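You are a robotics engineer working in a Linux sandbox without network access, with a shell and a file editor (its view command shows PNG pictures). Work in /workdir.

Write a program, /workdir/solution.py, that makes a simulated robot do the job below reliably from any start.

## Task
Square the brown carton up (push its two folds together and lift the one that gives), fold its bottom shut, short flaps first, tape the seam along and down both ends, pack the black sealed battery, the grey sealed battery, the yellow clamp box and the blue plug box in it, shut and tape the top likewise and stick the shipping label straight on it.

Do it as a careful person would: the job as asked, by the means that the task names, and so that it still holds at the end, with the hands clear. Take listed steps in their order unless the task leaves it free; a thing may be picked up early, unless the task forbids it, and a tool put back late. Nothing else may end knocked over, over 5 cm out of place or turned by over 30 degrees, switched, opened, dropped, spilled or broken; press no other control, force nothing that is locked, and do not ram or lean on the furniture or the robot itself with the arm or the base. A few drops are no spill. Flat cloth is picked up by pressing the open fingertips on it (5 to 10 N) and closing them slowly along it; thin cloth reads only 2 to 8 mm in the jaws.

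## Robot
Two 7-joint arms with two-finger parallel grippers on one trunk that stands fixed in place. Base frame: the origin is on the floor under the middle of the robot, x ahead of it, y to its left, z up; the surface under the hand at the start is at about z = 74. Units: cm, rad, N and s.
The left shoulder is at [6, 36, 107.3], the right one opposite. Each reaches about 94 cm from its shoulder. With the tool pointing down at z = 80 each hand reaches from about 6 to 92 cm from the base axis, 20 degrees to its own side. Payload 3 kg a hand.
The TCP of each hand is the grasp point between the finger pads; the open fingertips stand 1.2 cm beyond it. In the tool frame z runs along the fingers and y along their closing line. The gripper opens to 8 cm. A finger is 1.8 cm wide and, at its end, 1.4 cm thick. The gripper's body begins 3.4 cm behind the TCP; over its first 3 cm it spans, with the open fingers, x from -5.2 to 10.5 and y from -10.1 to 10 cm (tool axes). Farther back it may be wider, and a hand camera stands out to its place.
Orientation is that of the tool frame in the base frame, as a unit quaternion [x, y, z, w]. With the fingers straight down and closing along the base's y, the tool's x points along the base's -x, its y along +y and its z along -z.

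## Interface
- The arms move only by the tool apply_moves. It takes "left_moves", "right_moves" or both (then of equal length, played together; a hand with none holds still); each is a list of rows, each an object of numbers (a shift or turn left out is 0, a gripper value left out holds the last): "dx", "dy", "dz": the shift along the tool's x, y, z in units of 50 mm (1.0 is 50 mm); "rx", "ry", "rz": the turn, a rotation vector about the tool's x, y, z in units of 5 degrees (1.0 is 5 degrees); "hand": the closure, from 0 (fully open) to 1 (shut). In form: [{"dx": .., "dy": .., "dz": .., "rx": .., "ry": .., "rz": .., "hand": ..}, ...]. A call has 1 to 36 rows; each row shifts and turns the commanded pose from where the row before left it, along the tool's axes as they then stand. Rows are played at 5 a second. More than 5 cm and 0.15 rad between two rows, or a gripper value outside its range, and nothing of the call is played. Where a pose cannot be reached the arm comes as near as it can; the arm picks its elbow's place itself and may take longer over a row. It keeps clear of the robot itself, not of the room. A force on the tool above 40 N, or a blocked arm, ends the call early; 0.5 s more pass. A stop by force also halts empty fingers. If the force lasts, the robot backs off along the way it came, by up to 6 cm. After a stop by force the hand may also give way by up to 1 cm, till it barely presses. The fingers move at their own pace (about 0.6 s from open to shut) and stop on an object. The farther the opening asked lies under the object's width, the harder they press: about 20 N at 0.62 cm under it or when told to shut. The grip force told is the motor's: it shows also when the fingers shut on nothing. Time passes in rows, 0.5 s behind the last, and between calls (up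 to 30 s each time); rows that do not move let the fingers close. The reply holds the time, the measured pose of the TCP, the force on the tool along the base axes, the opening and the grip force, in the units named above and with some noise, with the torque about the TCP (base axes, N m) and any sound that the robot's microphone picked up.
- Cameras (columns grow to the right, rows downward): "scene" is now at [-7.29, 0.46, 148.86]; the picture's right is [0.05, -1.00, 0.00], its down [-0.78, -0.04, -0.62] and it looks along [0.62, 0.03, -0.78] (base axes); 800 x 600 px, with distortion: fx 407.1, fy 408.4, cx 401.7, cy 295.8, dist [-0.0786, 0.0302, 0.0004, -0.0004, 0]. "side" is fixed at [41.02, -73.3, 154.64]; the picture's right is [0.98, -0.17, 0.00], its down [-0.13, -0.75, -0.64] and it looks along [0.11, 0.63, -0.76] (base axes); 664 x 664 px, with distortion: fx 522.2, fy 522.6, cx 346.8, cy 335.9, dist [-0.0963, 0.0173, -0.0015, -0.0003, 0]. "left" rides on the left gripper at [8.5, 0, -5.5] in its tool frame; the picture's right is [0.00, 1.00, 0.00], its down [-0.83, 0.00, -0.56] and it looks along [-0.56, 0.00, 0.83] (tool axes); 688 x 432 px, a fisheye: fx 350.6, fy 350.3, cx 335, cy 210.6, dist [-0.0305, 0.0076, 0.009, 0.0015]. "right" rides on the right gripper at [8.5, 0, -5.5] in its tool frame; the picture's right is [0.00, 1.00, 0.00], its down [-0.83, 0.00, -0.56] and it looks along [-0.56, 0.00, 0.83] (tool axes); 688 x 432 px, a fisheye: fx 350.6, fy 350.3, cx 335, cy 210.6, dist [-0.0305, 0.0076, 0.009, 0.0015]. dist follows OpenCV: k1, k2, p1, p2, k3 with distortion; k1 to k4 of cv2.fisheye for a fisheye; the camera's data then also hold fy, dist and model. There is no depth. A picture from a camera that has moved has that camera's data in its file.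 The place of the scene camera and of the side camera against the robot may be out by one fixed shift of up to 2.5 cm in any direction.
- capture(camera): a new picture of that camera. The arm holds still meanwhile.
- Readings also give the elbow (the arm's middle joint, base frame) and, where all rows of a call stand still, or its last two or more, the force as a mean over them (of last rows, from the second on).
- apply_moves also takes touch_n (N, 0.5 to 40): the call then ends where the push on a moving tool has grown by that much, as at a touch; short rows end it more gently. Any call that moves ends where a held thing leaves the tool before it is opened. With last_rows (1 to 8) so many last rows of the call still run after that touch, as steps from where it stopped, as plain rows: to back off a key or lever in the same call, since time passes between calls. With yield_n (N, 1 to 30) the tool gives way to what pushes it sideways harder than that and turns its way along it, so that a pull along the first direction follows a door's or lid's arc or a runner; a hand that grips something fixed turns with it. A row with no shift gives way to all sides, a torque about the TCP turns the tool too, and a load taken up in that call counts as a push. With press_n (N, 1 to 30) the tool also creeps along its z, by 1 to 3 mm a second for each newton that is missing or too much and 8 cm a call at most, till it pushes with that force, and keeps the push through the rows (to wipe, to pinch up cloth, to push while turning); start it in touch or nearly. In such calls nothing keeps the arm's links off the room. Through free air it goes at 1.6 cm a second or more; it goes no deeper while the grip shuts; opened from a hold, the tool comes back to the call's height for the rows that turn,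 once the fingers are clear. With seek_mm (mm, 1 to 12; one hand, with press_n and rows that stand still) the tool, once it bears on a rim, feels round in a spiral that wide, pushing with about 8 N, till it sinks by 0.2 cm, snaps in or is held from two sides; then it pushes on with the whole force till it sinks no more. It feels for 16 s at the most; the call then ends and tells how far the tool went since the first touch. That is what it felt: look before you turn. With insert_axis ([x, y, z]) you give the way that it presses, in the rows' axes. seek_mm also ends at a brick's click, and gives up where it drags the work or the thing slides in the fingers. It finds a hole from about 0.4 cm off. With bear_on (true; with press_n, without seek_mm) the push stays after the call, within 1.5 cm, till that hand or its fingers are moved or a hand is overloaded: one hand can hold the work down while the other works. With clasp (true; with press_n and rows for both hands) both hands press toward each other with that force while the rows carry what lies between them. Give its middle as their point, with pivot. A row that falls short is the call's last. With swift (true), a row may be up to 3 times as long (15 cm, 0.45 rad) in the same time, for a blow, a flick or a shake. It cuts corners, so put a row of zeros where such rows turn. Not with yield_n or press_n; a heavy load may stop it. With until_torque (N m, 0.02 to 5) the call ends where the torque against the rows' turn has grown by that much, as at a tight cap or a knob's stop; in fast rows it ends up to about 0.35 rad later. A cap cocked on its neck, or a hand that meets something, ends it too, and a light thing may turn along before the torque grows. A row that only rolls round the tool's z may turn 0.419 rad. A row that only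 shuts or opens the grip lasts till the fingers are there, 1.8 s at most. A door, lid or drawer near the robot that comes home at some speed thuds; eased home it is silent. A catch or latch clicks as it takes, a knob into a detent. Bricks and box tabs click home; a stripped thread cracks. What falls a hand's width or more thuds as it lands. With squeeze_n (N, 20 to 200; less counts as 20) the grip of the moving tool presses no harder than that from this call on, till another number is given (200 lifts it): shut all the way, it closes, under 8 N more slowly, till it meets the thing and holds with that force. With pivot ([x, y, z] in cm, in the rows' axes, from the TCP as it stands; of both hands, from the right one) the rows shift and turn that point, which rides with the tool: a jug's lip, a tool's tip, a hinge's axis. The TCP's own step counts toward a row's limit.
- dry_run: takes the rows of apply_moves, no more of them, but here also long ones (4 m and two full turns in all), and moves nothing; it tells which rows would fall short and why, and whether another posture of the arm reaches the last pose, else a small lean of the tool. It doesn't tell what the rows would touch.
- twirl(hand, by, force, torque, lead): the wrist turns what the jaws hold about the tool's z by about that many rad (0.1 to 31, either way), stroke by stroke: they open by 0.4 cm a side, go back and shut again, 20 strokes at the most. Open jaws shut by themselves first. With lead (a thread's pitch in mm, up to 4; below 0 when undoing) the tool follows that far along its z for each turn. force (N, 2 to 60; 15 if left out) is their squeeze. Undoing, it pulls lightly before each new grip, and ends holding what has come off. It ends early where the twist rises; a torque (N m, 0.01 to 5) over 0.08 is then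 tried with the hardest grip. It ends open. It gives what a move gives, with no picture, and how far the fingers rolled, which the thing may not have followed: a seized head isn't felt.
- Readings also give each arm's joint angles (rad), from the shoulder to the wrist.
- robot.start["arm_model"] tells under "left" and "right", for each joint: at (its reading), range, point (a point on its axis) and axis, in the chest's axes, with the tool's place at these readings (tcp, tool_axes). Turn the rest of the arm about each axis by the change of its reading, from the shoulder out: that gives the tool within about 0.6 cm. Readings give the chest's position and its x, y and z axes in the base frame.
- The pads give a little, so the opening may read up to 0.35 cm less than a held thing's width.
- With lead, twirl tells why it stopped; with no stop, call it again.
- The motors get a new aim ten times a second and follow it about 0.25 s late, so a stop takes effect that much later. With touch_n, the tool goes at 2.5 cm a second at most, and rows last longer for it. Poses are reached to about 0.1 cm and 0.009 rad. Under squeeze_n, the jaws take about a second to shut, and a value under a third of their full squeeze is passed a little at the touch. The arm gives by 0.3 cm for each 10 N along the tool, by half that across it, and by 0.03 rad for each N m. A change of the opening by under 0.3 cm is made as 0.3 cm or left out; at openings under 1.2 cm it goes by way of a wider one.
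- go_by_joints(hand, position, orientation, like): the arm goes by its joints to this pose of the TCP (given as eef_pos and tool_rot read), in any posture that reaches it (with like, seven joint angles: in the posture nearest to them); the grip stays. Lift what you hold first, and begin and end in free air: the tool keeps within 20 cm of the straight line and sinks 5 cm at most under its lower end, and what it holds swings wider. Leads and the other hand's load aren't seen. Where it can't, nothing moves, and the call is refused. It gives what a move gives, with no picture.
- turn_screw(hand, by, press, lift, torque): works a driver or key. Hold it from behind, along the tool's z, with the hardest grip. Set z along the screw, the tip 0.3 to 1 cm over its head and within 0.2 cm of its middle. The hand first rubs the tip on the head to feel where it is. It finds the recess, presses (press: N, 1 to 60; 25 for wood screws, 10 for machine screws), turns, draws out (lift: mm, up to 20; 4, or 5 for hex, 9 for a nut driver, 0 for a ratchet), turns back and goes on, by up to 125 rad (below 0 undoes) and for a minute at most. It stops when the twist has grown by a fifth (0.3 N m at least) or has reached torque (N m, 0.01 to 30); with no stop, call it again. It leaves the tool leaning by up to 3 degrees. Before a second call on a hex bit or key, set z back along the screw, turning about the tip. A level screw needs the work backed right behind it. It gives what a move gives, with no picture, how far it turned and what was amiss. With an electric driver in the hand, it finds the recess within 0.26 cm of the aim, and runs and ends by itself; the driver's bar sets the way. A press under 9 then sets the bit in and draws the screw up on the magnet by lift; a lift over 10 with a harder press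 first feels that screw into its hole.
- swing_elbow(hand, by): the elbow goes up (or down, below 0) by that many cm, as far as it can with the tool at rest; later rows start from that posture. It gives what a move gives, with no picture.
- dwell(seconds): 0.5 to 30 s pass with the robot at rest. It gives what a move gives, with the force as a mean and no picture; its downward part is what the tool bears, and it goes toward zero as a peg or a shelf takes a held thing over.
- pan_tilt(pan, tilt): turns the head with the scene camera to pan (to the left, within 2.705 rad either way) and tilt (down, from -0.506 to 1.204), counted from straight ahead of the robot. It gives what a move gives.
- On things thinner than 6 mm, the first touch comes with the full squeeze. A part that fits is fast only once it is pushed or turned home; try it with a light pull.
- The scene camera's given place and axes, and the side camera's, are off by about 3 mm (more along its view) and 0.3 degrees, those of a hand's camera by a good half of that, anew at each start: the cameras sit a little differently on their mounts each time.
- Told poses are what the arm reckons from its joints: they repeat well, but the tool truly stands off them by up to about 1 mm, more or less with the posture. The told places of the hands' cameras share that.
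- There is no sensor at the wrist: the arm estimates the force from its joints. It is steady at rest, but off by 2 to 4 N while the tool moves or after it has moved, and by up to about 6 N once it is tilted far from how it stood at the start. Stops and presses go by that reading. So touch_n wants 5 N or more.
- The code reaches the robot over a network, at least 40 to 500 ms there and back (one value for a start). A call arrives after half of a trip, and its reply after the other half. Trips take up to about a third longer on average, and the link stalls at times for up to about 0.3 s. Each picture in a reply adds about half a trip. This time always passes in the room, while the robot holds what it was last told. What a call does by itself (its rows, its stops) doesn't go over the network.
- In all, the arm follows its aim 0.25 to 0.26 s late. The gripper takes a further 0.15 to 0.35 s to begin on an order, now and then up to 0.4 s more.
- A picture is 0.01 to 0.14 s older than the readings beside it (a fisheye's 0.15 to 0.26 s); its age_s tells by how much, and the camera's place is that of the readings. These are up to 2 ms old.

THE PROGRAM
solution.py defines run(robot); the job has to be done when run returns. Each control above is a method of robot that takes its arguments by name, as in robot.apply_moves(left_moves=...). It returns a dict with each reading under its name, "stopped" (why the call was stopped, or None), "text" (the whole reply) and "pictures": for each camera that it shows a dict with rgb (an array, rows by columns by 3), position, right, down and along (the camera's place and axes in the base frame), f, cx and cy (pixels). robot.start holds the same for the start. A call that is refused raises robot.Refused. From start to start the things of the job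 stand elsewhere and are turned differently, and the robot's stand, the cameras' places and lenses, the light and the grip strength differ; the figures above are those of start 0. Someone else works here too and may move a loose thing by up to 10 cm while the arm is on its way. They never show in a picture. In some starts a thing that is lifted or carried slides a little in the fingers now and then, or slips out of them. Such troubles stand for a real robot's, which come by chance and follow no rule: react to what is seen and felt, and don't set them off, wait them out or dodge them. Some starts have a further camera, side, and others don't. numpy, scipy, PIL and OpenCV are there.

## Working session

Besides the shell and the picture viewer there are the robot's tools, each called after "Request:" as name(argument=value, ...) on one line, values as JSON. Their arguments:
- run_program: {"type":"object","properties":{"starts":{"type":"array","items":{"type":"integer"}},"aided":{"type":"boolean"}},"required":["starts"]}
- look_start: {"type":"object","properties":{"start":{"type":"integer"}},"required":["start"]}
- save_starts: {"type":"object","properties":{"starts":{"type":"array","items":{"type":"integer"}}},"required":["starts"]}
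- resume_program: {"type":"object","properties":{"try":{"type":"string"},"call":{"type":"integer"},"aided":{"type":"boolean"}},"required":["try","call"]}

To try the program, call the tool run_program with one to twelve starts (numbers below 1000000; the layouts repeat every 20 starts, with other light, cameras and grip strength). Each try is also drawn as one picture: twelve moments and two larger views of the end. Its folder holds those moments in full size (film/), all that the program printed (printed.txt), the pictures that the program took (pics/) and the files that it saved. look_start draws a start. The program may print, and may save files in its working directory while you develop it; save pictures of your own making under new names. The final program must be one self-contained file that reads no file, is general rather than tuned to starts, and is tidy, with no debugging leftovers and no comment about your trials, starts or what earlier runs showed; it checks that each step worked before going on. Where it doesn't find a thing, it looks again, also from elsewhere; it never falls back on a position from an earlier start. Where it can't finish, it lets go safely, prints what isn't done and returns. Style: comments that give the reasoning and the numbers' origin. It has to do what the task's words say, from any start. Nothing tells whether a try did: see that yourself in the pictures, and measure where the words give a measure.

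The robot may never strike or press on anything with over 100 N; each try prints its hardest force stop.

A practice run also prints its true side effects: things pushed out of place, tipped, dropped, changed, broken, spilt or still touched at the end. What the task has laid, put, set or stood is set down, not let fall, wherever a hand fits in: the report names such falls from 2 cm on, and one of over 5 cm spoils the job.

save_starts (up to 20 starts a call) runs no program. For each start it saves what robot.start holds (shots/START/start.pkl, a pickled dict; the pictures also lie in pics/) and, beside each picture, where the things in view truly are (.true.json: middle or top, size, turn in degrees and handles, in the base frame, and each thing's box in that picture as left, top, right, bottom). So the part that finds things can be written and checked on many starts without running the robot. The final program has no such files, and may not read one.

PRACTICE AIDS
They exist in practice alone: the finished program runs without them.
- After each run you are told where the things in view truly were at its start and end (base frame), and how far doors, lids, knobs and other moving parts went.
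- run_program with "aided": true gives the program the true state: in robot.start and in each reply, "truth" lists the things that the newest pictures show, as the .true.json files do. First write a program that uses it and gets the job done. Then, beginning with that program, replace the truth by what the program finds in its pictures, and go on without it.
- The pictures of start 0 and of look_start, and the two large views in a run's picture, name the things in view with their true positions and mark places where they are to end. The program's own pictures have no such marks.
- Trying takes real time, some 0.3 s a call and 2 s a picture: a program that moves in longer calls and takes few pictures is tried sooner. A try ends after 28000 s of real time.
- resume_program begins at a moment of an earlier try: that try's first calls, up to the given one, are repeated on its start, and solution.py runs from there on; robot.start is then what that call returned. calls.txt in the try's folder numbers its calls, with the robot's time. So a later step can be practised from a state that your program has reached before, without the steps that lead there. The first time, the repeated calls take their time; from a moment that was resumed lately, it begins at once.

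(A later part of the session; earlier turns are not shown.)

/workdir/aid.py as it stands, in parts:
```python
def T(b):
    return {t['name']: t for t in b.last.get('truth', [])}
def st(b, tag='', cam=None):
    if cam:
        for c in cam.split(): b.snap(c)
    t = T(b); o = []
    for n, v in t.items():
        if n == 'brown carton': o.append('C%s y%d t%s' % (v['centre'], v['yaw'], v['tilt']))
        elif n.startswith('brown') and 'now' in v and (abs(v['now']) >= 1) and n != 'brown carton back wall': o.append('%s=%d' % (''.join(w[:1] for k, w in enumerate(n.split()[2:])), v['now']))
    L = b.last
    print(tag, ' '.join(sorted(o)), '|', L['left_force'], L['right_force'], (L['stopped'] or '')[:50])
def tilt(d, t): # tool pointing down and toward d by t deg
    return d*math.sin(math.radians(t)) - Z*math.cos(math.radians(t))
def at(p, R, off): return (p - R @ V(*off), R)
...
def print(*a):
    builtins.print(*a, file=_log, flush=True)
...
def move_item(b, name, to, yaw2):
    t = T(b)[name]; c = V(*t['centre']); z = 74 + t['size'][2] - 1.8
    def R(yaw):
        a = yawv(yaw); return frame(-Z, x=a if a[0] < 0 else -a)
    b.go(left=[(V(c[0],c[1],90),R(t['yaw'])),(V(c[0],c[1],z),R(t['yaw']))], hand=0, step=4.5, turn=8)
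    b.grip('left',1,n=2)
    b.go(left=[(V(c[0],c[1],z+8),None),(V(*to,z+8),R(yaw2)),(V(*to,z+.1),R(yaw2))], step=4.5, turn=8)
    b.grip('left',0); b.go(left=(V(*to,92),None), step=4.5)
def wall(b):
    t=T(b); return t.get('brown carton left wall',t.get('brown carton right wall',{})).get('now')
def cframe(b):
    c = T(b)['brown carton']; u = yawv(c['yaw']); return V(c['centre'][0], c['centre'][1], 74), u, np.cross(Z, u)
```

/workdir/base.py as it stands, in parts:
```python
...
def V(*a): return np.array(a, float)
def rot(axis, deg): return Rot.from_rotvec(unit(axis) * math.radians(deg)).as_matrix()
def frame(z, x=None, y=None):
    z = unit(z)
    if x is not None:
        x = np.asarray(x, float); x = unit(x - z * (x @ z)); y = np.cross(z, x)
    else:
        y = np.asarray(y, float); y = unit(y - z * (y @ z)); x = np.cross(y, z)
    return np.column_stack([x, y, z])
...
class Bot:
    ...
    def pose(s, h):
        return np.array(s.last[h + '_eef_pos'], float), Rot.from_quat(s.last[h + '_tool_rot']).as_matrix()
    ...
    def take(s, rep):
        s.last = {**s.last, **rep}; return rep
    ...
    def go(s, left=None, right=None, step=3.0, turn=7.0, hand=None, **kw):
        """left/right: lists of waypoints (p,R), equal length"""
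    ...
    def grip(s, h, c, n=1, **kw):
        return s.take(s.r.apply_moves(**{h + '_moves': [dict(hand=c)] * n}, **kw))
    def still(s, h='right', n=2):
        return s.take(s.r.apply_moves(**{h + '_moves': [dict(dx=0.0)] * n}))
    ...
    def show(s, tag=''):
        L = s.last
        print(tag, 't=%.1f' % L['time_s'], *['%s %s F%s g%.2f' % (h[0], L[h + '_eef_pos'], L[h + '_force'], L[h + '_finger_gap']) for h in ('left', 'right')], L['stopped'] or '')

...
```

```bash
cd /workdir; python3 - <<'E'
s=open('aid.py').read()
s=s.replace("(L['stopped'] or '')[:50]","(L['stopped'] or '')[:110].replace('stopped in ','').replace('the force on the tool','F')")
s=s.replace("    b.grip('left',1,n=2)\n","    b.grip('left',1,n=2)\n")
open('aid.py','w').write(s)
E
cat > e7.py <<'E'
ITEMS=['black sealed battery','grey sealed battery','yellow clamp box','blue plug box']
def run(robot):
    b = Bot(robot)
    o,u,v = cframe(b)
    lay={37:13,49:5,58:17,46:15}[round(o[0])]
    x0,y0={13:(42,9),5:(49,14),17:(56,14),15:(46,6)}[lay]
    def P(a, bb, h): return o + a*u + bb*v + h*Z
    for n,to,yaw in {13:[(2,(72,52),90)],5:[(0,(82,50),90)],17:[(0,(85,58),0)],15:[(0,(75,46),90),(3,(64,50),90),(1,(78,30),0)]}[lay]:
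        for i in range(2):
            if np.hypot(*(V(*T(b)[ITEMS[n]]['centre'][:2])-to))>2: move_item(b,ITEMS[n],to,yaw)
    Rl=frame(-Z,x=-u); Rr=frame(-Z,x=u)
    b.go(left=[(P(-9,0,14),Rl),(P(-9,0,2.5),Rl)], right=[(P(11,0,14),Rr),(P(11,0,2.9),Rr)], hand=0, step=4.5)
    b.go(left=(P(-9,0,1.0),Rl), step=.3, touch_n=7); b.show()
    b.go(right=(P(11,0,1.0),Rr), step=.3, touch_n=7); b.show()
    pl,pr=b.pose('left')[0]-.35*Z,b.pose('right')[0]-.35*Z
    b.go(left=(pl,Rl),right=(pr,Rr)); st(b,'pressed')
    a=-90-math.degrees(math.atan2(u[1],u[0])); o2=V(x0,y0,74)
    def D(t): Q=rot(Z,a*t); c=o+(o2-o)*t; return (c+Q@(pl-o),Q@Rl),(c+Q@(pr-o),Q@Rr)
    for ts in ((.25,.5),(.75,1)):
        b.go(left=[D(t)[0] for t in ts],right=[D(t)[1] for t in ts],step=1.5,turn=3); st(b,'drag')
    b.go(left=(D(1)[0][0]+9*Z,None),right=(D(1)[1][0]+9*Z,None))
    o,u,v = cframe(b)
    def RR(t): return frame(tilt(-u, t), x=-u+.01*Z)
    def RL(t): return frame(tilt(u, t), x=-u-.01*Z)
    C=(0.9,0,1.2); CL=(-0.9,0,1.2); M=(0,0,1.2)
    def Lp(t,a=-12.1,h=.12): return at(P(a,0,h+1.8*math.sin(math.radians(t))), RL(t), CL)
    b.go(left=[Lp(5,-12.6,8),Lp(5,-12.6,1.2)], right=[at(P(30.,0,9), RR(12), C),at(P(30.,0,2), RR(12), C)], hand=0.2, step=4, turn=8)
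    b.go(left=Lp(5,-12.3), right=at(P(29.6,0,1.1), RR(12), C))
    b.go(right=at(P(27.5,0,1.1), RR(12), C), step=.25, touch_n=8); st(b,'touch')
    p,R=b.pose('right'); a0=(p+R@V(*C)-o)@u; print('a0',a0)
    A=a0-41.0
    def Rp(phi,th,dd=0,t=12,off=(0,0)):
        f=math.radians(phi); x,z=24+17*math.cos(f),17*math.sin(f); d=math.hypot(x,z)+dd; ps=math.atan2(z,x)+math.radians(th)
        return at(P(A+d*math.cos(ps)+off[0],0,.48+d*math.sin(ps)+off[1]),RR(t),C)
    b.go(right=[Rp(*a) for a in [(2,0,-.4),(4,.5,-.7),(8,1,-.7),(14,2,-.6),(22,2,-.4),(30,2,-.3)]], step=.5); st(b,30)
    if wall(b)<10: return
    ph=(40,50,60,68,75)
    b.go(left=[Lp(t,-12.5) for t in (12,20,26,26,26)], right=[Rp(f,1.,0,12-max(0,f-40)*.2) for f in ph], step=1.5, turn=5); st(b,75)
    b.go(right=Rp(75,0,0,5,(0,-.25))); st(b,'press')
    b.go(left=[Lp(26,-14,1),Lp(20,-25,22)], step=3, turn=7); st(b,'left away')
    def arc(f,dz=0): return Rp(f,0,0,5,(0,dz))
    b.go(right=[arc(f,-.35) for f in (80,85,90,95,100)], step=1.5); st(b,100)
    for top in (130,137,143):
        ph=list(range(105,top,5))+[top]
        b.go(right=[arc(f,-.2) for f in ph], step=1.5); st(b,top)
        b.go(right=[arc(f,-.1) for f in ph[::-1]+[100,95,90]], step=1.5); st(b,90)
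        b.go(right=[arc(85,.1),arc(85,.6)], step=.3); b.still(n=5); st(b,'free')
        f=wall(b)
        if f>84 or top==143: break
        b.go(right=[arc(f,.6),arc(f,-.35)], step=1); st(b,'again')
        b.go(right=[arc(g,-.35) for g in np.linspace(f,100,5)], step=1.5); st(b,100)
    b.go(right=(b.cmd['right'][0]+4*Z,None)); b.take(robot.dwell(seconds=4)); st(b,'dwell')
    o,u,v = cframe(b)
    L,Rr=frame(u,x=Z),frame(-u,x=Z)
    def both(g,h): return dict(left=at(P(-12.35-g,0,h),L,M), right=at(P(12.35+g,0,h),Rr,M))
    b.go(left=(P(-22,0,22),frame(tilt(u,30),x=-v)), right=at(P(19,0,22),RR(45),M),step=4,turn=8)
    b.go(**both(5,14), hand=0.1, step=4,turn=8); b.go(**both(1,11.5), step=2); st(b,'near')
    b.go(**both(-.4,11.5), step=.4); st(b,'clasp')
    l0,r0=b.cmd['left'],b.cmd['right']; c=P(0,0,8.85)
    def turn(p,a,h): Q=rot(-u,a); return (c+(h-8.85)*Z+Q@(p[0]-c),Q@p[1])
    for seq in ([(0,10.5),(15,13.7),(30,16),(45,17.4)],[(60,17.6),(75,16.8),(90,14.6)]):
        b.go(left=[turn(l0,*s) for s in seq], right=[turn(r0,*s) for s in seq], step=2.5, turn=5); st(b,'turn %s'%(seq[-1],))
    l1,r1=b.cmd['left'],b.cmd['right']
    b.go(left=(l1[0]-.9*Z,l1[1]), right=(r1[0]-.9*Z,r1[1]), step=.4); st(b,'down')
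    b.go(left=(l1[0]-.9*Z-u*1.,l1[1]), right=(r1[0]-.9*Z+u*1.,r1[1]), step=.4); st(b,'release')
    b.go(left=(l1[0]-.9*Z-u*6,l1[1]), right=(r1[0]-.9*Z+u*6,r1[1]), step=2); st(b,'away')
    b.take(robot.dwell(seconds=3)); st(b,'dwell')
E
cat base.py camlib.py aid.py e7.py > solution.py
```

```text
(no output)
```

Request:
run_program(starts=[33,5,17,15], aided=true)

```text
start 33: the program ran to its end; ended at 49 s after 17 calls; force stops 1, the hardest at 40 N; side effects: none; picture: runs/015_start33/film.png
truly, at the start (base frame, cm): brown carton middle [36.8, 6.6, 74.2], turned -91.0 degrees; black sealed battery middle [50.5, 41.9, 76.9], turned 51.0 degrees; brown carton inside top [32.3, 6.7, 82.8], turned -91.0 degrees; grey sealed battery middle [60.7, 35.0, 76.9], turned 50.0 degrees; yellow clamp box middle [38.6, 38.9, 76.0], turned 98.0 degrees; blue plug box middle [64.2, 11.9, 76.2], turned 13.0 degrees; shipping label middle [60.5, -35.0, 81.5], turned -90.0 degrees; brown carton back top flap middle [45.8, -10.5, 75.2], turned to 0.0 degrees (shut 90.0, open 0.0); brown carton back wall middle [36.4, -10.4, 75.2], turned to 178.0 degrees (shut 90.0, open 0.0); brown carton front top flap middle [46.2, 6.4, 74.2], turned to 0.0 degrees (shut 90.0, open 0.0); carton leaflet middle [82.9, -10.0, 87.3], turned -90.0 degrees; brown carton left top flap middle [45.8, 10.0, 74.9], turned to 0.0 degrees (shut 90.0, open 0.0); label feeder middle [63.1, -35.0, 77.7], turned -90.0 degrees; brown carton left wall middle [36.8, 10.1, 74.9], turned to 2.0 degrees (shut 90.0, open 0.0); brown carton back bottom flap middle [27.1, -10.2, 75.2], turned to 0.0 degrees (shut 90.0, open 0.0); brown carton left bottom flap middle [27.8, 10.3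, 74.9], turned to 0.0 degrees (shut 90.0, open 0.0)
truly, at the end (base frame, cm): brown carton middle [36.8, 6.6, 74.2], turned -91.0 degrees; black sealed battery middle [50.5, 41.9, 76.9], turned 51.0 degrees; brown carton inside top [32.3, 6.7, 82.8], turned -91.0 degrees; grey sealed battery middle [60.7, 35.0, 76.9], turned 50.0 degrees; yellow clamp box middle [72.1, 52.3, 76.0], turned -90.0 degrees; blue plug box middle [64.2, 11.9, 76.2], turned 13.0 degrees; shipping label middle [60.5, -35.0, 81.5], turned -90.0 degrees; brown carton left wall middle [36.8, 10.1, 74.9], turned to 2.0 degrees (shut 90.0, open 0.0); brown carton front top flap middle [46.2, 6.4, 74.2], turned to 0.0 degrees (shut 90.0, open 0.0); brown carton back wall middle [36.4, -10.4, 75.2], turned to 178.0 degrees (shut 90.0, open 0.0); brown carton left top flap middle [45.8, 10.0, 74.9], turned to 0.0 degrees (shut 90.0, open 0.0); brown carton front bottom flap middle [27.4, 6.8, 74.2], turned to 0.0 degrees (shut 90.0, open 0.0); brown carton back top flap middle [45.8, -10.5, 75.2], turned to 0.0 degrees (shut 90.0, open 0.0); brown carton left bottom flap middle [27.8, 10.3, 74.9], turned to 0.0 degrees (shut 90.0, open 0.0); brown carton back bottom flap middle [27.1, -10.2, 75.2], turned to 0.0 degrees (shut 90.0, open 0.0); red tape gun middle [39.5, -40.6, 76.9], turned 35.0 degrees
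truly, parts that move: brown carton back top flap turns from 90 (shut) to 0 (open) degrees: 0 at the start, 0 to 0 on the way, 0 at the end; brown carton back wall turns from 90 (shut) to 0 (open) degrees: 178 at the start, 178 to 178 on the way, 178 at the end; brown carton front top flap turns from 90 (shut) to 0 (open) degrees: 0 at the start, 0 to 0 on the way, 0 at the end; brown carton left top flap turns from 90 (shut) to 0 (open) degrees: 0 at the start, 0 to 0 on the way, 0 at the end; brown carton left wall turns from 90 (shut) to 0 (open) degrees: 2 at the start, 2 to 2 on the way, 2 at the end; brown carton back bottom flap turns from 90 (shut) to 0 (open) degrees: 0 at the start, 0 to 0 on the way, 0 at the end; brown carton left bottom flap turns from 90 (shut) to 0 (open) degrees: 0 at the start, 0 to 0 on the way, 0 at the end; brown carton front bottom flap turns from 90 (shut) to 0 (open) degrees: 0 at the start, 0 to 0 on the way, 0 at the end

start 5: the program ran to its end; ended at 120 s after 48 calls; force stops 0; side effects: pk clamps is still touched; picture: runs/015_start5/film.png
truly, at the start (base frame, cm): brown carton middle [49.0, 13.3, 74.2], turned -86.0 degrees; black sealed battery middle [53.5, 33.4, 76.9], turned 175.0 degrees; brown carton inside top [44.5, 13.0, 82.8], turned -86.0 degrees; grey sealed battery middle [73.4, 32.6, 76.9], turned -49.0 degrees; yellow clamp box middle [46.4, 51.3, 76.0], turned 40.0 degrees; blue plug box middle [70.5, 16.9, 76.2], turned -33.0 degrees; shipping label middle [70.5, -25.0, 81.5], turned -90.0 degrees; brown carton back top flap middle [59.5, -3.0, 75.2], turned to 0.0 degrees (shut 90.0, open 0.0); brown carton back wall middle [50.1, -3.6, 75.2], turned to 178.0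 degrees (shut 90.0, open 0.0); brown carton front top flap middle [58.3, 13.9, 74.2], turned to 0.0 degrees (shut 90.0, open 0.0); brown carton left top flap middle [57.7, 17.4, 74.9], turned to 0.0 degrees (shut 90.0, open 0.0); brown carton back bottom flap middle [40.7, -4.2, 75.2], turned to 0.0 degrees (shut 90.0, open 0.0); brown carton left wall middle [48.8, 16.8, 74.9], turned to 2.0 degrees (shut 90.0, open 0.0); label feeder middle [73.1, -25.0, 77.7], turned -90.0 degrees; carton leaflet middle [92.9, 0.0, 87.3], turned -90.0 degrees; brown carton front bottom flap middle [39.6, 12.7, 74.2], turned to 0.0 degrees (shut 90.0, open 0.0)
truly, at the end (base frame, cm): brown carton middle [48.8, 26.8, 74.2], turned -89.0 degrees; black sealed battery middle [81.9, 50.1, 76.9], turned -90.0 degrees; brown carton inside top [44.4, 26.7, 82.8], turned -89.0 degrees; grey sealed battery middle [73.4, 32.6, 76.9], turned -49.0 degrees; yellow clamp box middle [46.2, 57.4, 76.0], turned 41.0 degrees; blue plug box middle [70.5, 16.9, 76.2], turned -33.0 degrees; shipping label middle [70.5, -25.0, 81.5], turned -90.0 degrees; brown carton back wall middle [49.2, 10.0, 77.0], turned to 171.7 degrees (shut 90.0, open 0.0); brown carton back top flap middle [58.6, 10.2, 77.0], turned to 0.1 degrees (shut 90.0, open 0.0); brown carton back bottom flap middle [39.8, 9.8, 77.0], turned to 0.1 degrees (shut 90.0, open 0.0); brown carton right bottom flap middle [40.3, 6.2, 75.4], turned to 0.1 degrees (shut 90.0, open 0.0); brown carton left wall middle [48.8, 30.4, 75.8], turned to 8.3 degrees (shut 90.0, open 0.0); brown carton left top flap middle [57.7, 30.6, 75.8], turned to 0.3 degrees (shut 90.0, open 0.0); brown carton left bottom flap middle [39.8, 30.2, 75.8],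 turned to 0.3 degrees (shut 90.0, open 0.0); brown carton front top flap middle [58.2, 27.0, 74.2], turned to 0.0 degrees (shut 90.0, open 0.0); brown carton front bottom flap middle [39.5, 26.6, 74.2], turned to -0.0 degrees (shut 90.0, open 0.0)
truly, parts that move: brown carton back top flap turns from 90 (shut) to 0 (open) degrees: 0 at the start, 0 to 0.1 on the way, 0.1 at the end; brown carton back wall turns from 90 (shut) to 0 (open) degrees: 178 at the start, 103.9 to 178 on the way, 171.7 at the end; brown carton front top flap turns from 90 (shut) to 0 (open) degrees: 0 at the start, 0 to 0 on the way, 0 at the end; brown carton left top flap turns from 90 (shut) to 0 (open) degrees: 0 at the start, 0 to 0.3 on the way, 0.3 at the end; brown carton back bottom flap turns from 90 (shut) to 0 (open) degrees: 0 at the start, 0 to 0.1 on the way, 0.1 at the end; brown carton left wall turns from 90 (shut) to 0 (open) degrees: 2 at the start, 2 to 76.1 on the way, 8.3 at the end; brown carton front bottom flap turns from 90 (shut) to 0 (open) degrees: 0 at the start, 0 to 0.1 on the way, -0 at the end; brown carton left bottom flap turns from 90 (shut) to 0 (open) degrees: 0 at the start, 0 to 0.3 on the way, 0.3 at the end

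start 17: the program ran to its end; ended at 45 s after 21 calls; force stops 1, the hardest at 40 N; side effects: none; picture: runs/015_start17/film.png
truly, at the start (base frame, cm): brown carton middle [58.0, 8.5, 74.2], turned -90.0 degrees; black sealed battery middle [62.9, 36.3, 76.9], turned -64.0 degrees; brown carton inside top [53.5, 8.5, 82.8], turned -90.0 degrees; grey sealed battery middle [57.7, 46.6, 76.9], turned 5.0 degrees; yellow clamp box middle [77.5, 18.4, 76.0], turned 23.0 degrees; blue plug box middle [76.4, 39.7, 76.2], turned -89.0 degrees; shipping label middle [75.5, -30.0, 81.5], turned -90.0 degrees; brown carton back bottom flap middle [48.6, -8.5, 75.2], turned to 0.0 degrees (shut 90.0, open 0.0); brown carton right bottom flap middle [49.0, -12.0, 74.5], turned to -0.0 degrees (shut 90.0, open 0.0); brown carton back wall middle [58.0, -8.5, 75.2], turned to 178.0 degrees (shut 90.0, open 0.0); brown carton front bottom flap middle [48.6, 8.5, 74.2], turned to 0.0 degrees (shut 90.0, open 0.0); brown carton left bottom flap middle [49.0, 12.0, 74.9], turned to 0.0 degrees (shut 90.0, open 0.0); brown carton back top flap middle [67.4, -8.5, 75.2], turned to 0.0 degrees (shut 90.0, open 0.0); brown carton left wall middle [58.0, 12.0, 74.9], turned to 2.0 degrees (shut 90.0, open 0.0); brown carton front top flap middle [67.4, 8.5, 74.2], turned to 0.0 degrees (shut 90.0, open 0.0); red tape gun middle [54.5, -35.6, 76.9], turned 35.0 degrees
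truly, at the end (base frame, cm): brown carton middle [56.6, 15.7, 74.2], turned -91.0 degrees; black sealed battery middle [80.3, 52.9, 76.9], turned -19.0 degrees; brown carton inside top [52.1, 15.8, 82.8], turned -91.0 degrees; grey sealed battery middle [57.7, 46.6, 76.9], turned 5.0 degrees; yellow clamp box middle [77.5, 18.4, 76.0], turned 23.0 degrees; blue plug box middle [76.4, 39.7, 76.2], turned -89.0 degrees; shipping label middle [75.5, -30.0, 81.5], turned -90.0 degrees; brown carton left wall middle [56.6, 19.2, 74.9], turned to 2.0 degrees (shut 90.0, open 0.0); brown carton left bottom flap middle [47.6, 19.4, 74.9], turned to 0.0 degrees (shut 90.0, open 0.0); brown carton left top flap middle [65.6, 19.0, 74.9], turned to 0.0 degrees (shut 90.0, open 0.0); brown carton front bottom flap middle [47.2, 15.9, 74.2], turned to 0.1 degrees (shut 90.0, open 0.0); brown carton back wall middle [56.3, -1.3, 75.2], turned to 178.0 degrees (shut 90.0, open 0.0); brown carton front top flap middle [66.0, 15.5, 74.2], turned to 0.0 degrees (shut 90.0, open 0.0); brown carton right bottom flap middle [47.2, -4.6, 74.5], turned to 0.0 degrees (shut 90.0, open 0.0); brown carton back bottom flap middle [46.9, -1.1, 75.2], turned to 0.0 degrees (shut 90.0, open 0.0); brown carton back top flap middle [65.6, -1.5, 75.2], turned to 0.0 degrees (shut 90.0, open 0.0)
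truly, parts that move: brown carton back bottom flap turns from 90 (shut) to 0 (open) degrees: 0 at the start, 0 to 0 on the way, 0 at the end; brown carton right bottom flap turns from 90 (shut) to 0 (open) degrees: -0 at the start, -0 to -0 on the way, 0 at the end; brown carton back wall turns from 90 (shut) to 0 (open) degrees: 178 at the start, 178 to 178 on the way, 178 at the end; brown carton front bottom flap turns from 90 (shut) to 0 (open) degrees: 0 at the start, 0 to 0.1 on the way, 0.1 at the end; brown carton left bottom flap turns from 90 (shut) to 0 (open) degrees: 0 at the start, 0 to 0 on the way, 0 at the end; brown carton back top flap turns from 90 (shut) to 0 (open) degrees: 0 at the start, 0 to 0 on the way, 0 at the end; brown carton left wall turns from 90 (shut) to 0 (open) degrees: 2 at the start, 2 to 2 on the way, 2 at the end; brown carton front top flap turns from 90 (shut) to 0 (open) degrees: 0 at the start, 0 to 0 on the way, 0 at the end

start 15: the program ran to its end; ended at 157 s after 58 calls; force stops 0; side effects: none; picture: runs/015_start15/film.png
truly, at the start (base frame, cm): brown carton middle [46.3, 2.1, 74.2], turned -61.0 degrees; black sealed battery middle [42.8, 24.6, 76.9], turned -86.0 degrees; brown carton inside top [42.4, 0.0, 82.8], turned -61.0 degrees; grey sealed battery middle [62.0, 25.5, 76.9], turned -92.0 degrees; yellow clamp box middle [71.5, 12.0, 76.0], turned 63.0 degrees; blue plug box middle [52.3, 36.7, 76.2], turned 149.0 degrees; shipping label middle [67.6, -39.8, 81.5], turned -93.0 degrees; brown carton back wall middle [54.5, -12.7, 75.2], turned to 178.0 degrees (shut 90.0, open 0.0); brown carton back top flap middle [62.8, -8.2, 75.2], turned to 0.0 degrees (shut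 90.0, open 0.0); brown carton right wall middle [56.3, -15.8, 74.5], turned to 2.0 degrees (shut 90.0, open 0.0); brown carton right top flap middle [64.1, -11.4, 74.5], turned to -0.0 degrees (shut 90.0, open 0.0); brown carton back bottom flap middle [46.3, -17.3, 75.2], turned to 0.0 degrees (shut 90.0, open 0.0); brown carton right bottom flap middle [48.4, -20.2, 74.5], turned to -0.0 degrees (shut 90.0, open 0.0); brown carton front top flap middle [54.5, 6.7, 74.2], turned to 0.0 degrees (shut 90.0, open 0.0); brown carton left wall middle [44.6, 5.2, 74.9], turned to 2.0 degrees (shut 90.0, open 0.0); brown carton left top flap middle [52.5, 9.6, 74.9], turned to 0.0 degrees (shut 90.0, open 0.0)
truly, at the end (base frame, cm): brown carton middle [44.5, 15.2, 74.2], turned -90.0 degrees; black sealed battery middle [75.1, 45.8, 76.9], turned 90.0 degrees; brown carton inside top [40.1, 15.2, 82.8], turned -90.0 degrees; grey sealed battery middle [77.9, 29.9, 76.9], turned -180.0 degrees; yellow clamp box middle [71.5, 12.0, 76.0], turned 63.0 degrees; blue plug box middle [64.0, 49.9, 76.2], turned -89.0 degrees; shipping label middle [67.6, -39.8, 81.5], turned -93.0 degrees; brown carton back wall middle [44.6, -1.7, 76.8], turned to 172.5 degrees (shut 90.0, open 0.0); brown carton back top flap middle [54.0, -1.6, 76.8], turned to 0.0 degrees (shut 90.0, open 0.0); brown carton right wall middle [44.6, -5.3, 75.3], turned to 7.5 degrees (shut 90.0, open 0.0); brown carton right top flap middle [53.6, -5.2, 75.3], turned to 0.5 degrees (shut 90.0, open 0.0); brown carton back bottom flap middle [35.2, -1.7, 76.8], turned to 0.2 degrees (shut 90.0, open 0.0); brown carton right bottom flap middle [35.6, -5.3, 75.3], turned to -0.2 degrees (shut 90.0, open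 0.0); brown carton left wall middle [44.5, 18.8, 75.7], turned to 7.5 degrees (shut 90.0, open 0.0); brown carton left top flap middle [53.5, 18.8, 75.7], turned to 0.2 degrees (shut 90.0, open 0.0); brown carton left bottom flap middle [35.5, 18.7, 75.7], turned to 0.3 degrees (shut 90.0, open 0.0)
truly, parts that move: brown carton back wall turns from 90 (shut) to 0 (open) degrees: 178 at the start, 104 to 178 on the way, 172.5 at the end; brown carton back top flap turns from 90 (shut) to 0 (open) degrees: 0 at the start, 0 to 0 on the way, 0 at the end; brown carton right wall turns from 90 (shut) to 0 (open) degrees: 2 at the start, 2 to 76 on the way, 7.5 at the end; brown carton right top flap turns from 90 (shut) to 0 (open) degrees: -0 at the start, -0 to 0.5 on the way, 0.5 at the end; brown carton back bottom flap turns from 90 (shut) to 0 (open) degrees: 0 at the start, 0 to 0.2 on the way, 0.2 at the end; brown carton right bottom flap turns from 90 (shut) to 0 (open) degrees: -0 at the start, -0.2 to -0 on the way, -0.2 at the end; brown carton front top flap turns from 90 (shut) to 0 (open) degrees: 0 at the start, 0 to 0.7 on the way, 0.7 at the end; brown carton left wall turns from 90 (shut) to 0 (open) degrees: 2 at the start, 2 to 76 on the way, 7.5 at the end
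```

```bash
cd /workdir; for d in $(ls -d runs/* | tail -4); do echo == $d; cut -c1-190 $d/log.txt; done
```

```text
== runs/015_start15
 t=49.8 l [41.98, 9.92, 76.11] F[0.5, 2.3, 2.6] g8.02 r [51.64, -7.48, 77.01] F[0.3, 0.5, 0.3] g8.02 stopped in row 4 (left hand): the force on the tool changed by as much as was asked; the 
 t=51.5 l [41.97, 9.9, 76.12] F[0.1, 1.5, 2.2] g8.02 r [51.64, -7.52, 76.56] F[0.0, 0.3, 0.7] g8.02 stopped in row 4 (right hand): the force on the tool changed by as much as was asked; the 
pressed C[46.3, 2.1, 74.2] y-61 t0 lw=2 rw=2 | [-1.5, 3.1, 8.9] [-1.8, -1.2, 7.2] 
drag C[46.3, 3.9, 74.2] y-72 t0 lw=2 rw=2 | [-3.0, -0.7, 7.3] [3.9, -3.2, 7.9] 
drag C[46.1, 5.8, 74.2] y-85 t0 lw=2 rw=2 | [-1.3, -1.3, 7.0] [5.1, -0.9, 11.1] 
touch C[46.0, 6.2, 74.2] y-85 t0 lw=2 rw=2 | [-0.7, 2.2, -0.4] [0.9, -2.1, 0.1] row 7 (right hand): F changed by as much as was asked; the commanded pose now l
a0 28.522692112864778
30 C[46.1, 6.3, 74.5] y-85 t1 lw=31 rw=31 | [0.0, 5.6, 0.2] [1.0, -3.4, 1.1] 
75 C[46.0, 6.3, 74.8] y-85 t1 lw=75 rw=75 | [-0.4, 1.6, -0.9] [1.2, -1.6, 0.3] 
press C[46.0, 6.3, 74.5] y-85 t2 lw=76 rw=76 | [-0.3, 1.7, -1.9] [-0.9, -1.3, 3.0] 
left away C[44.5, 15.2, 74.2] y-89 t0 lw=16 rw=16 | [-0.9, -0.1, -2.1] [-0.5, 0.5, 0.5] 
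100 C[44.5, 15.2, 74.2] y-89 t0 lw=16 rw=16 | [-0.5, -0.9, -2.0] [0.0, 0.6, 1.1] 
130 C[44.5, 15.2, 74.2] y-89 t0 lw=16 rw=16 | [0.0, 0.2, -1.6] [0.1, 0.2, 1.7] 
90 C[44.5, 15.2, 74.2] y-89 t0 lw=16 rw=16 | [-0.6, 1.8, -0.6] [0.1, 0.0, 0.5] 
free C[44.5, 15.2, 74.2] y-89 t0 lw=16 rw=16 | [-0.2, 1.4, -1.5] [1.9, 0.1, 0.0] 
again C[44.5, 15.2, 74.2] y-89 t0 lw=16 rw=16 | [-1.1, 0.4, -1.8] [1.5, 2.1, 1.2] 
100 C[44.5, 15.2, 74.2] y-89 t0 lw=16 rw=16 | [0.1, -0.3, -1.3] [0.6, -2.2, -0.1] 
137 C[44.5, 15.2, 74.2] y-89 t0 lw=16 rw=16 | [-0.7, 0.9, -0.4] [-1.2, -0.6, -1.4] 
90 C[44.5, 15.2, 74.2] y-89 t0 lw=16 rw=16 | [-0.5, 1.1, -0.4] [0.5, -0.1, 0.1] 
free C[44.5, 15.2, 74.2] y-89 t0 lw=16 rw=16 | [1.0, 0.2, -2.0] [1.6, -1.7, 0.2] 
again C[44.5, 15.2, 74.2] y-89 t0 lw=16 rw=16 | [-0.9, 0.2, 0.2] [1.5, -0.1, 1.7] 
100 C[44.5, 15.2, 74.2] y-89 t0 lw=16 rw=16 | [-1.5, -0.1, -0.8] [1.2, -1.0, -1.3] 
143 C[44.5, 15.2, 74.2] y-89 t0 lw=16 rw=16 | [1.4, 1.5, -1.4] [2.1, 0.5, -0.7] 
90 C[44.5, 15.2, 74.2] y-89 t0 lw=16 rw=16 | [0.8, 1.0, -0.9] [0.0, 0.6, 0.7] 
free C[44.5, 15.2, 74.2] y-89 t0 lw=16 rw=16 | [0.4, 0.6, -0.5] [1.7, 1.1, -0.3] 
dwell C[44.5, 15.2, 74.2] y-89 t0 lw=16 rw=16 | [-1.0, 0.3, -0.9] [0.8, 1.0, -0.9] 
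near C[44.5, 15.2, 74.2] y-89 t0 lw=16 rw=16 | [-2.6, -0.5, -0.9] [1.8, -5.4, -1.9] 
clasp C[44.5, 15.2, 74.2] y-89 t0 lw=16 rw=16 | [-2.3, -1.1, -0.6] [1.3, -4.7, -1.4] 
turn (45, 17.4) C[44.5, 15.2, 74.2] y-89 t0 lw=16 rw=16 | [-3.2, -0.9, -1.7] [1.4, -4.4, -1.0] 
turn (90, 14.6) C[44.5, 15.2, 74.2] y-90 t0 lw=10 rw=10 | [-3.8, -1.0, -1.6] [0.7, -6.3, -0.7] 
down C[44.5, 15.2, 74.2] y-90 t0 lw=7 rw=7 | [-4.0, -1.4, -0.1] [0.6, -3.9, -0.5] 
release C[44.5, 15.2, 74.2] y-90 t0 lw=7 rw=7 | [-4.2, -3.4, -0.2] [2.1, -4.6, -2.5] 
away C[44.5, 15.2, 74.2] y-90 t0 lw=7 rw=7 | [-2.6, -1.5, 0.9] [2.5, -5.6, -2.1] 
dwell C[44.5, 15.2, 74.2] y-90 t0 lw=7 rw=7 | [-2.3, -1.6, -0.3] [2.4, -5.7, -1.7] 
== runs/015_start17
 t=25.0 l [56.99, 16.75, 76.87] F[-1.8, 1.7, -0.2] g8.01 r [57.92, -2.5, 76.82] F[-0.2, 0.1, -0.5] g8.01 
 t=26.4 l [57.0, 16.75, 76.9] F[-1.7, 1.8, 0.0] g8.01 r [58.0, -2.51, 76.58] F[-0.5, -0.8, 1.2] g8.01 stopped in row 4 (right hand): the force on the tool changed by as much as was asked; th
pressed C[58.0, 8.5, 74.2] y-90 t0 lw=2 | [-1.5, 2.1, 0.1] [-0.1, -1.4, 5.8] 
drag C[57.5, 10.8, 74.2] y-90 t0 lw=2 | [-1.1, 0.5, 0.7] [0.4, -5.4, 8.9] 
drag C[56.5, 13.6, 74.2] y-91 t0 lw=2 | [-1.1, -0.3, 0.0] [0.2, -3.5, 8.7] 
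touch C[56.5, 15.1, 74.2] y-91 t0 lw=2 | [0.1, 1.5, -0.5] [-0.3, -0.6, 0.5] 
a0 27.44492694388211
30 C[56.6, 15.7, 74.2] y-91 t0 lw=2 | [0.0, 1.2, -0.5] [-0.2, 0.4, -0.3] 
== runs/015_start33
 t=21.0 l [56.89, 36.32, 88.81] F[1.0, -1.1, -1.4] g7.98 r [46.46, -6.99, 95.08] F[1.9, -0.8, 1.4] g8.01 
 t=23.1 l [56.88, 36.32, 88.82] F[0.9, -1.0, -1.3] g7.98 r [46.48, -7.0, 93.25] F[0.7, -2.1, 0.1] g8.01 
pressed C[36.8, 6.6, 74.2] y-91 t0 lw=2 | [-0.2, 0.5, -2.5] [-0.5, -0.5, -1.4] 
drag C[36.8, 6.6, 74.2] y-91 t0 lw=2 | [2.6, -0.1, 0.6] [-1.0, 0.2, -0.7] 
drag C[36.8, 6.6, 74.2] y-91 t0 lw=2 | [0.2, 0.0, -0.7] [1.7, -0.6, 0.2] 
touch C[36.8, 6.6, 74.2] y-91 t0 lw=2 | [-0.5, 0.1, -0.5] [0.0, -0.7, -1.1] 
a0 15.035227434073633
30 C[36.8, 6.6, 74.2] y-91 t0 lw=2 | [0.6, 0.6, 0.4] [-1.4, -1.1, -1.6] 
== runs/015_start5
 t=18.9 l [48.41, 22.24, 76.12] F[-1.5, 0.1, 0.7] g7.99 r [49.72, 2.26, 77.07] F[-1.2, -0.5, -1.8] g7.99 stopped in row 4 (left hand): the force on the tool changed by as much as was asked; 
 t=20.2 l [48.4, 22.24, 76.12] F[-1.6, -0.3, 0.2] g7.99 r [49.74, 2.29, 76.56] F[0.2, 0.4, -0.2] g7.99 stopped in row 4 (right hand): the force on the tool changed by as much as was asked; t
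pressed C[49.0, 13.3, 74.2] y-86 t0 lw=2 | [-3.1, 0.9, 7.5] [-1.4, -1.7, 6.6] 
drag C[49.1, 13.5, 74.2] y-88 t0 lw=2 | [-3.3, -0.3, 8.5] [0.4, -4.3, 5.0] 
drag C[49.1, 13.9, 74.2] y-89 t0 lw=2 | [-1.1, -1.7, 8.3] [0.6, -4.2, 4.8] 
touch C[49.1, 14.6, 74.2] y-89 t0 lw=2 | [-0.8, 1.1, 0.3] [-1.7, -1.0, -0.8] row 9 (right hand): F changed by as much as was asked; the commanded pose now l
a0 28.27772434299308
30 C[49.0, 14.7, 74.6] y-89 t2 lw=30 | [-1.4, 5.4, -0.9] [-1.9, -5.7, 0.0] 
75 C[49.0, 14.7, 74.8] y-89 t0 lw=75 | [-0.2, 0.8, 0.5] [-0.3, -1.6, -0.3] 
press C[49.0, 14.7, 74.5] y-89 t2 lw=76 | [-0.7, 1.2, 0.9] [0.3, -1.9, -0.1] 
left away C[48.8, 26.8, 74.2] y-88 t0 lw=15 | [-0.8, -0.1, 0.3] [-2.2, -0.2, -1.3] 
100 C[48.8, 26.8, 74.2] y-88 t0 lw=15 | [-1.3, 0.7, 0.9] [-1.1, -0.5, 0.0] 
130 C[48.8, 26.8, 74.2] y-88 t0 lw=15 | [-1.1, 0.4, 0.6] [-1.5, -0.6, 0.1] 
90 C[48.8, 26.8, 74.2] y-88 t0 lw=15 | [-0.8, 1.5, 0.6] [-1.7, 0.6, -0.8] 
free C[48.8, 26.8, 74.2] y-88 t0 lw=15 | [-0.8, 1.4, 0.8] [-1.7, 0.6, -0.8] 
again C[48.8, 26.8, 74.2] y-88 t0 lw=15 | [-1.0, 0.8, 1.2] [-1.1, -0.1, 0.1] 
100 C[48.8, 26.8, 74.2] y-88 t0 lw=15 | [-1.4, 0.5, 1.3] [-1.7, -0.6, -0.4] 
137 C[48.8, 26.8, 74.2] y-88 t0 lw=15 | [-0.6, 0.9, 0.7] [-1.7, -0.3, -0.8] 
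90 C[48.8, 26.8, 74.2] y-88 t0 lw=15 | [-0.7, -0.1, 1.3] [-0.8, 0.3, -0.6] 
free C[48.8, 26.8, 74.2] y-88 t0 lw=15 | [-1.0, 0.0, 0.8] [-2.6, 0.9, -0.8] 
again C[48.8, 26.8, 74.2] y-88 t0 lw=15 | [-0.4, 0.5, 0.7] [-1.5, -0.2, 0.2] 
100 C[48.8, 26.8, 74.2] y-88 t0 lw=15 | [-1.3, 0.4, -0.2] [-1.2, -1.1, -0.9] 
143 C[48.8, 26.8, 74.2] y-88 t0 lw=15 | [-0.3, 1.2, 0.4] [-0.5, -0.8, 0.0] 
90 C[48.8, 26.8, 74.2] y-88 t0 lw=15 | [0.2, 1.8, 0.3] [-2.0, -0.9, -0.2] 
free C[48.8, 26.8, 74.2] y-88 t0 lw=15 | [0.1, 1.7, 0.2] [0.3, 0.3, -0.7] 
dwell C[48.8, 26.8, 74.2] y-88 t0 lw=15 | [0.2, 1.7, 0.2] [-1.2, 0.0, -0.5] 
near C[48.8, 26.8, 74.2] y-88 t0 lw=15 | [0.4, 1.6, -0.2] [-0.6, -1.0, 0.7] 
clasp C[48.8, 26.8, 74.2] y-88 t0 lw=15 | [0.6, 1.7, -0.3] [-0.5, -1.4, -0.4] 
turn (45, 17.4) C[48.8, 26.8, 74.2] y-88 t0 lw=15 | [1.8, 0.5, -0.5] [0.1, -0.1, -0.1] 
turn (90, 14.6) C[48.8, 26.8, 74.2] y-89 t0 lw=11 | [-0.2, 0.6, -0.1] [-0.8, -0.6, 1.0] 
down C[48.8, 26.8, 74.2] y-89 t0 lw=8 | [0.1, -2.1, 9.8] [0.4, -1.1, 0.1] 
release C[48.8, 26.8, 74.2] y-89 t0 lw=8 | [1.1, -2.8, 8.0] [0.6, -0.2, 0.3] 
away C[48.8, 26.8, 74.2] y-89 t0 lw=8 | [1.1, -1.4, 6.1] [-0.9, -1.0, -0.4] 
dwell C[48.8, 26.8, 74.2] y-89 t0 lw=8 | [1.2, -0.9, 5.5] [-0.9, -1.4, -0.4] 
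```

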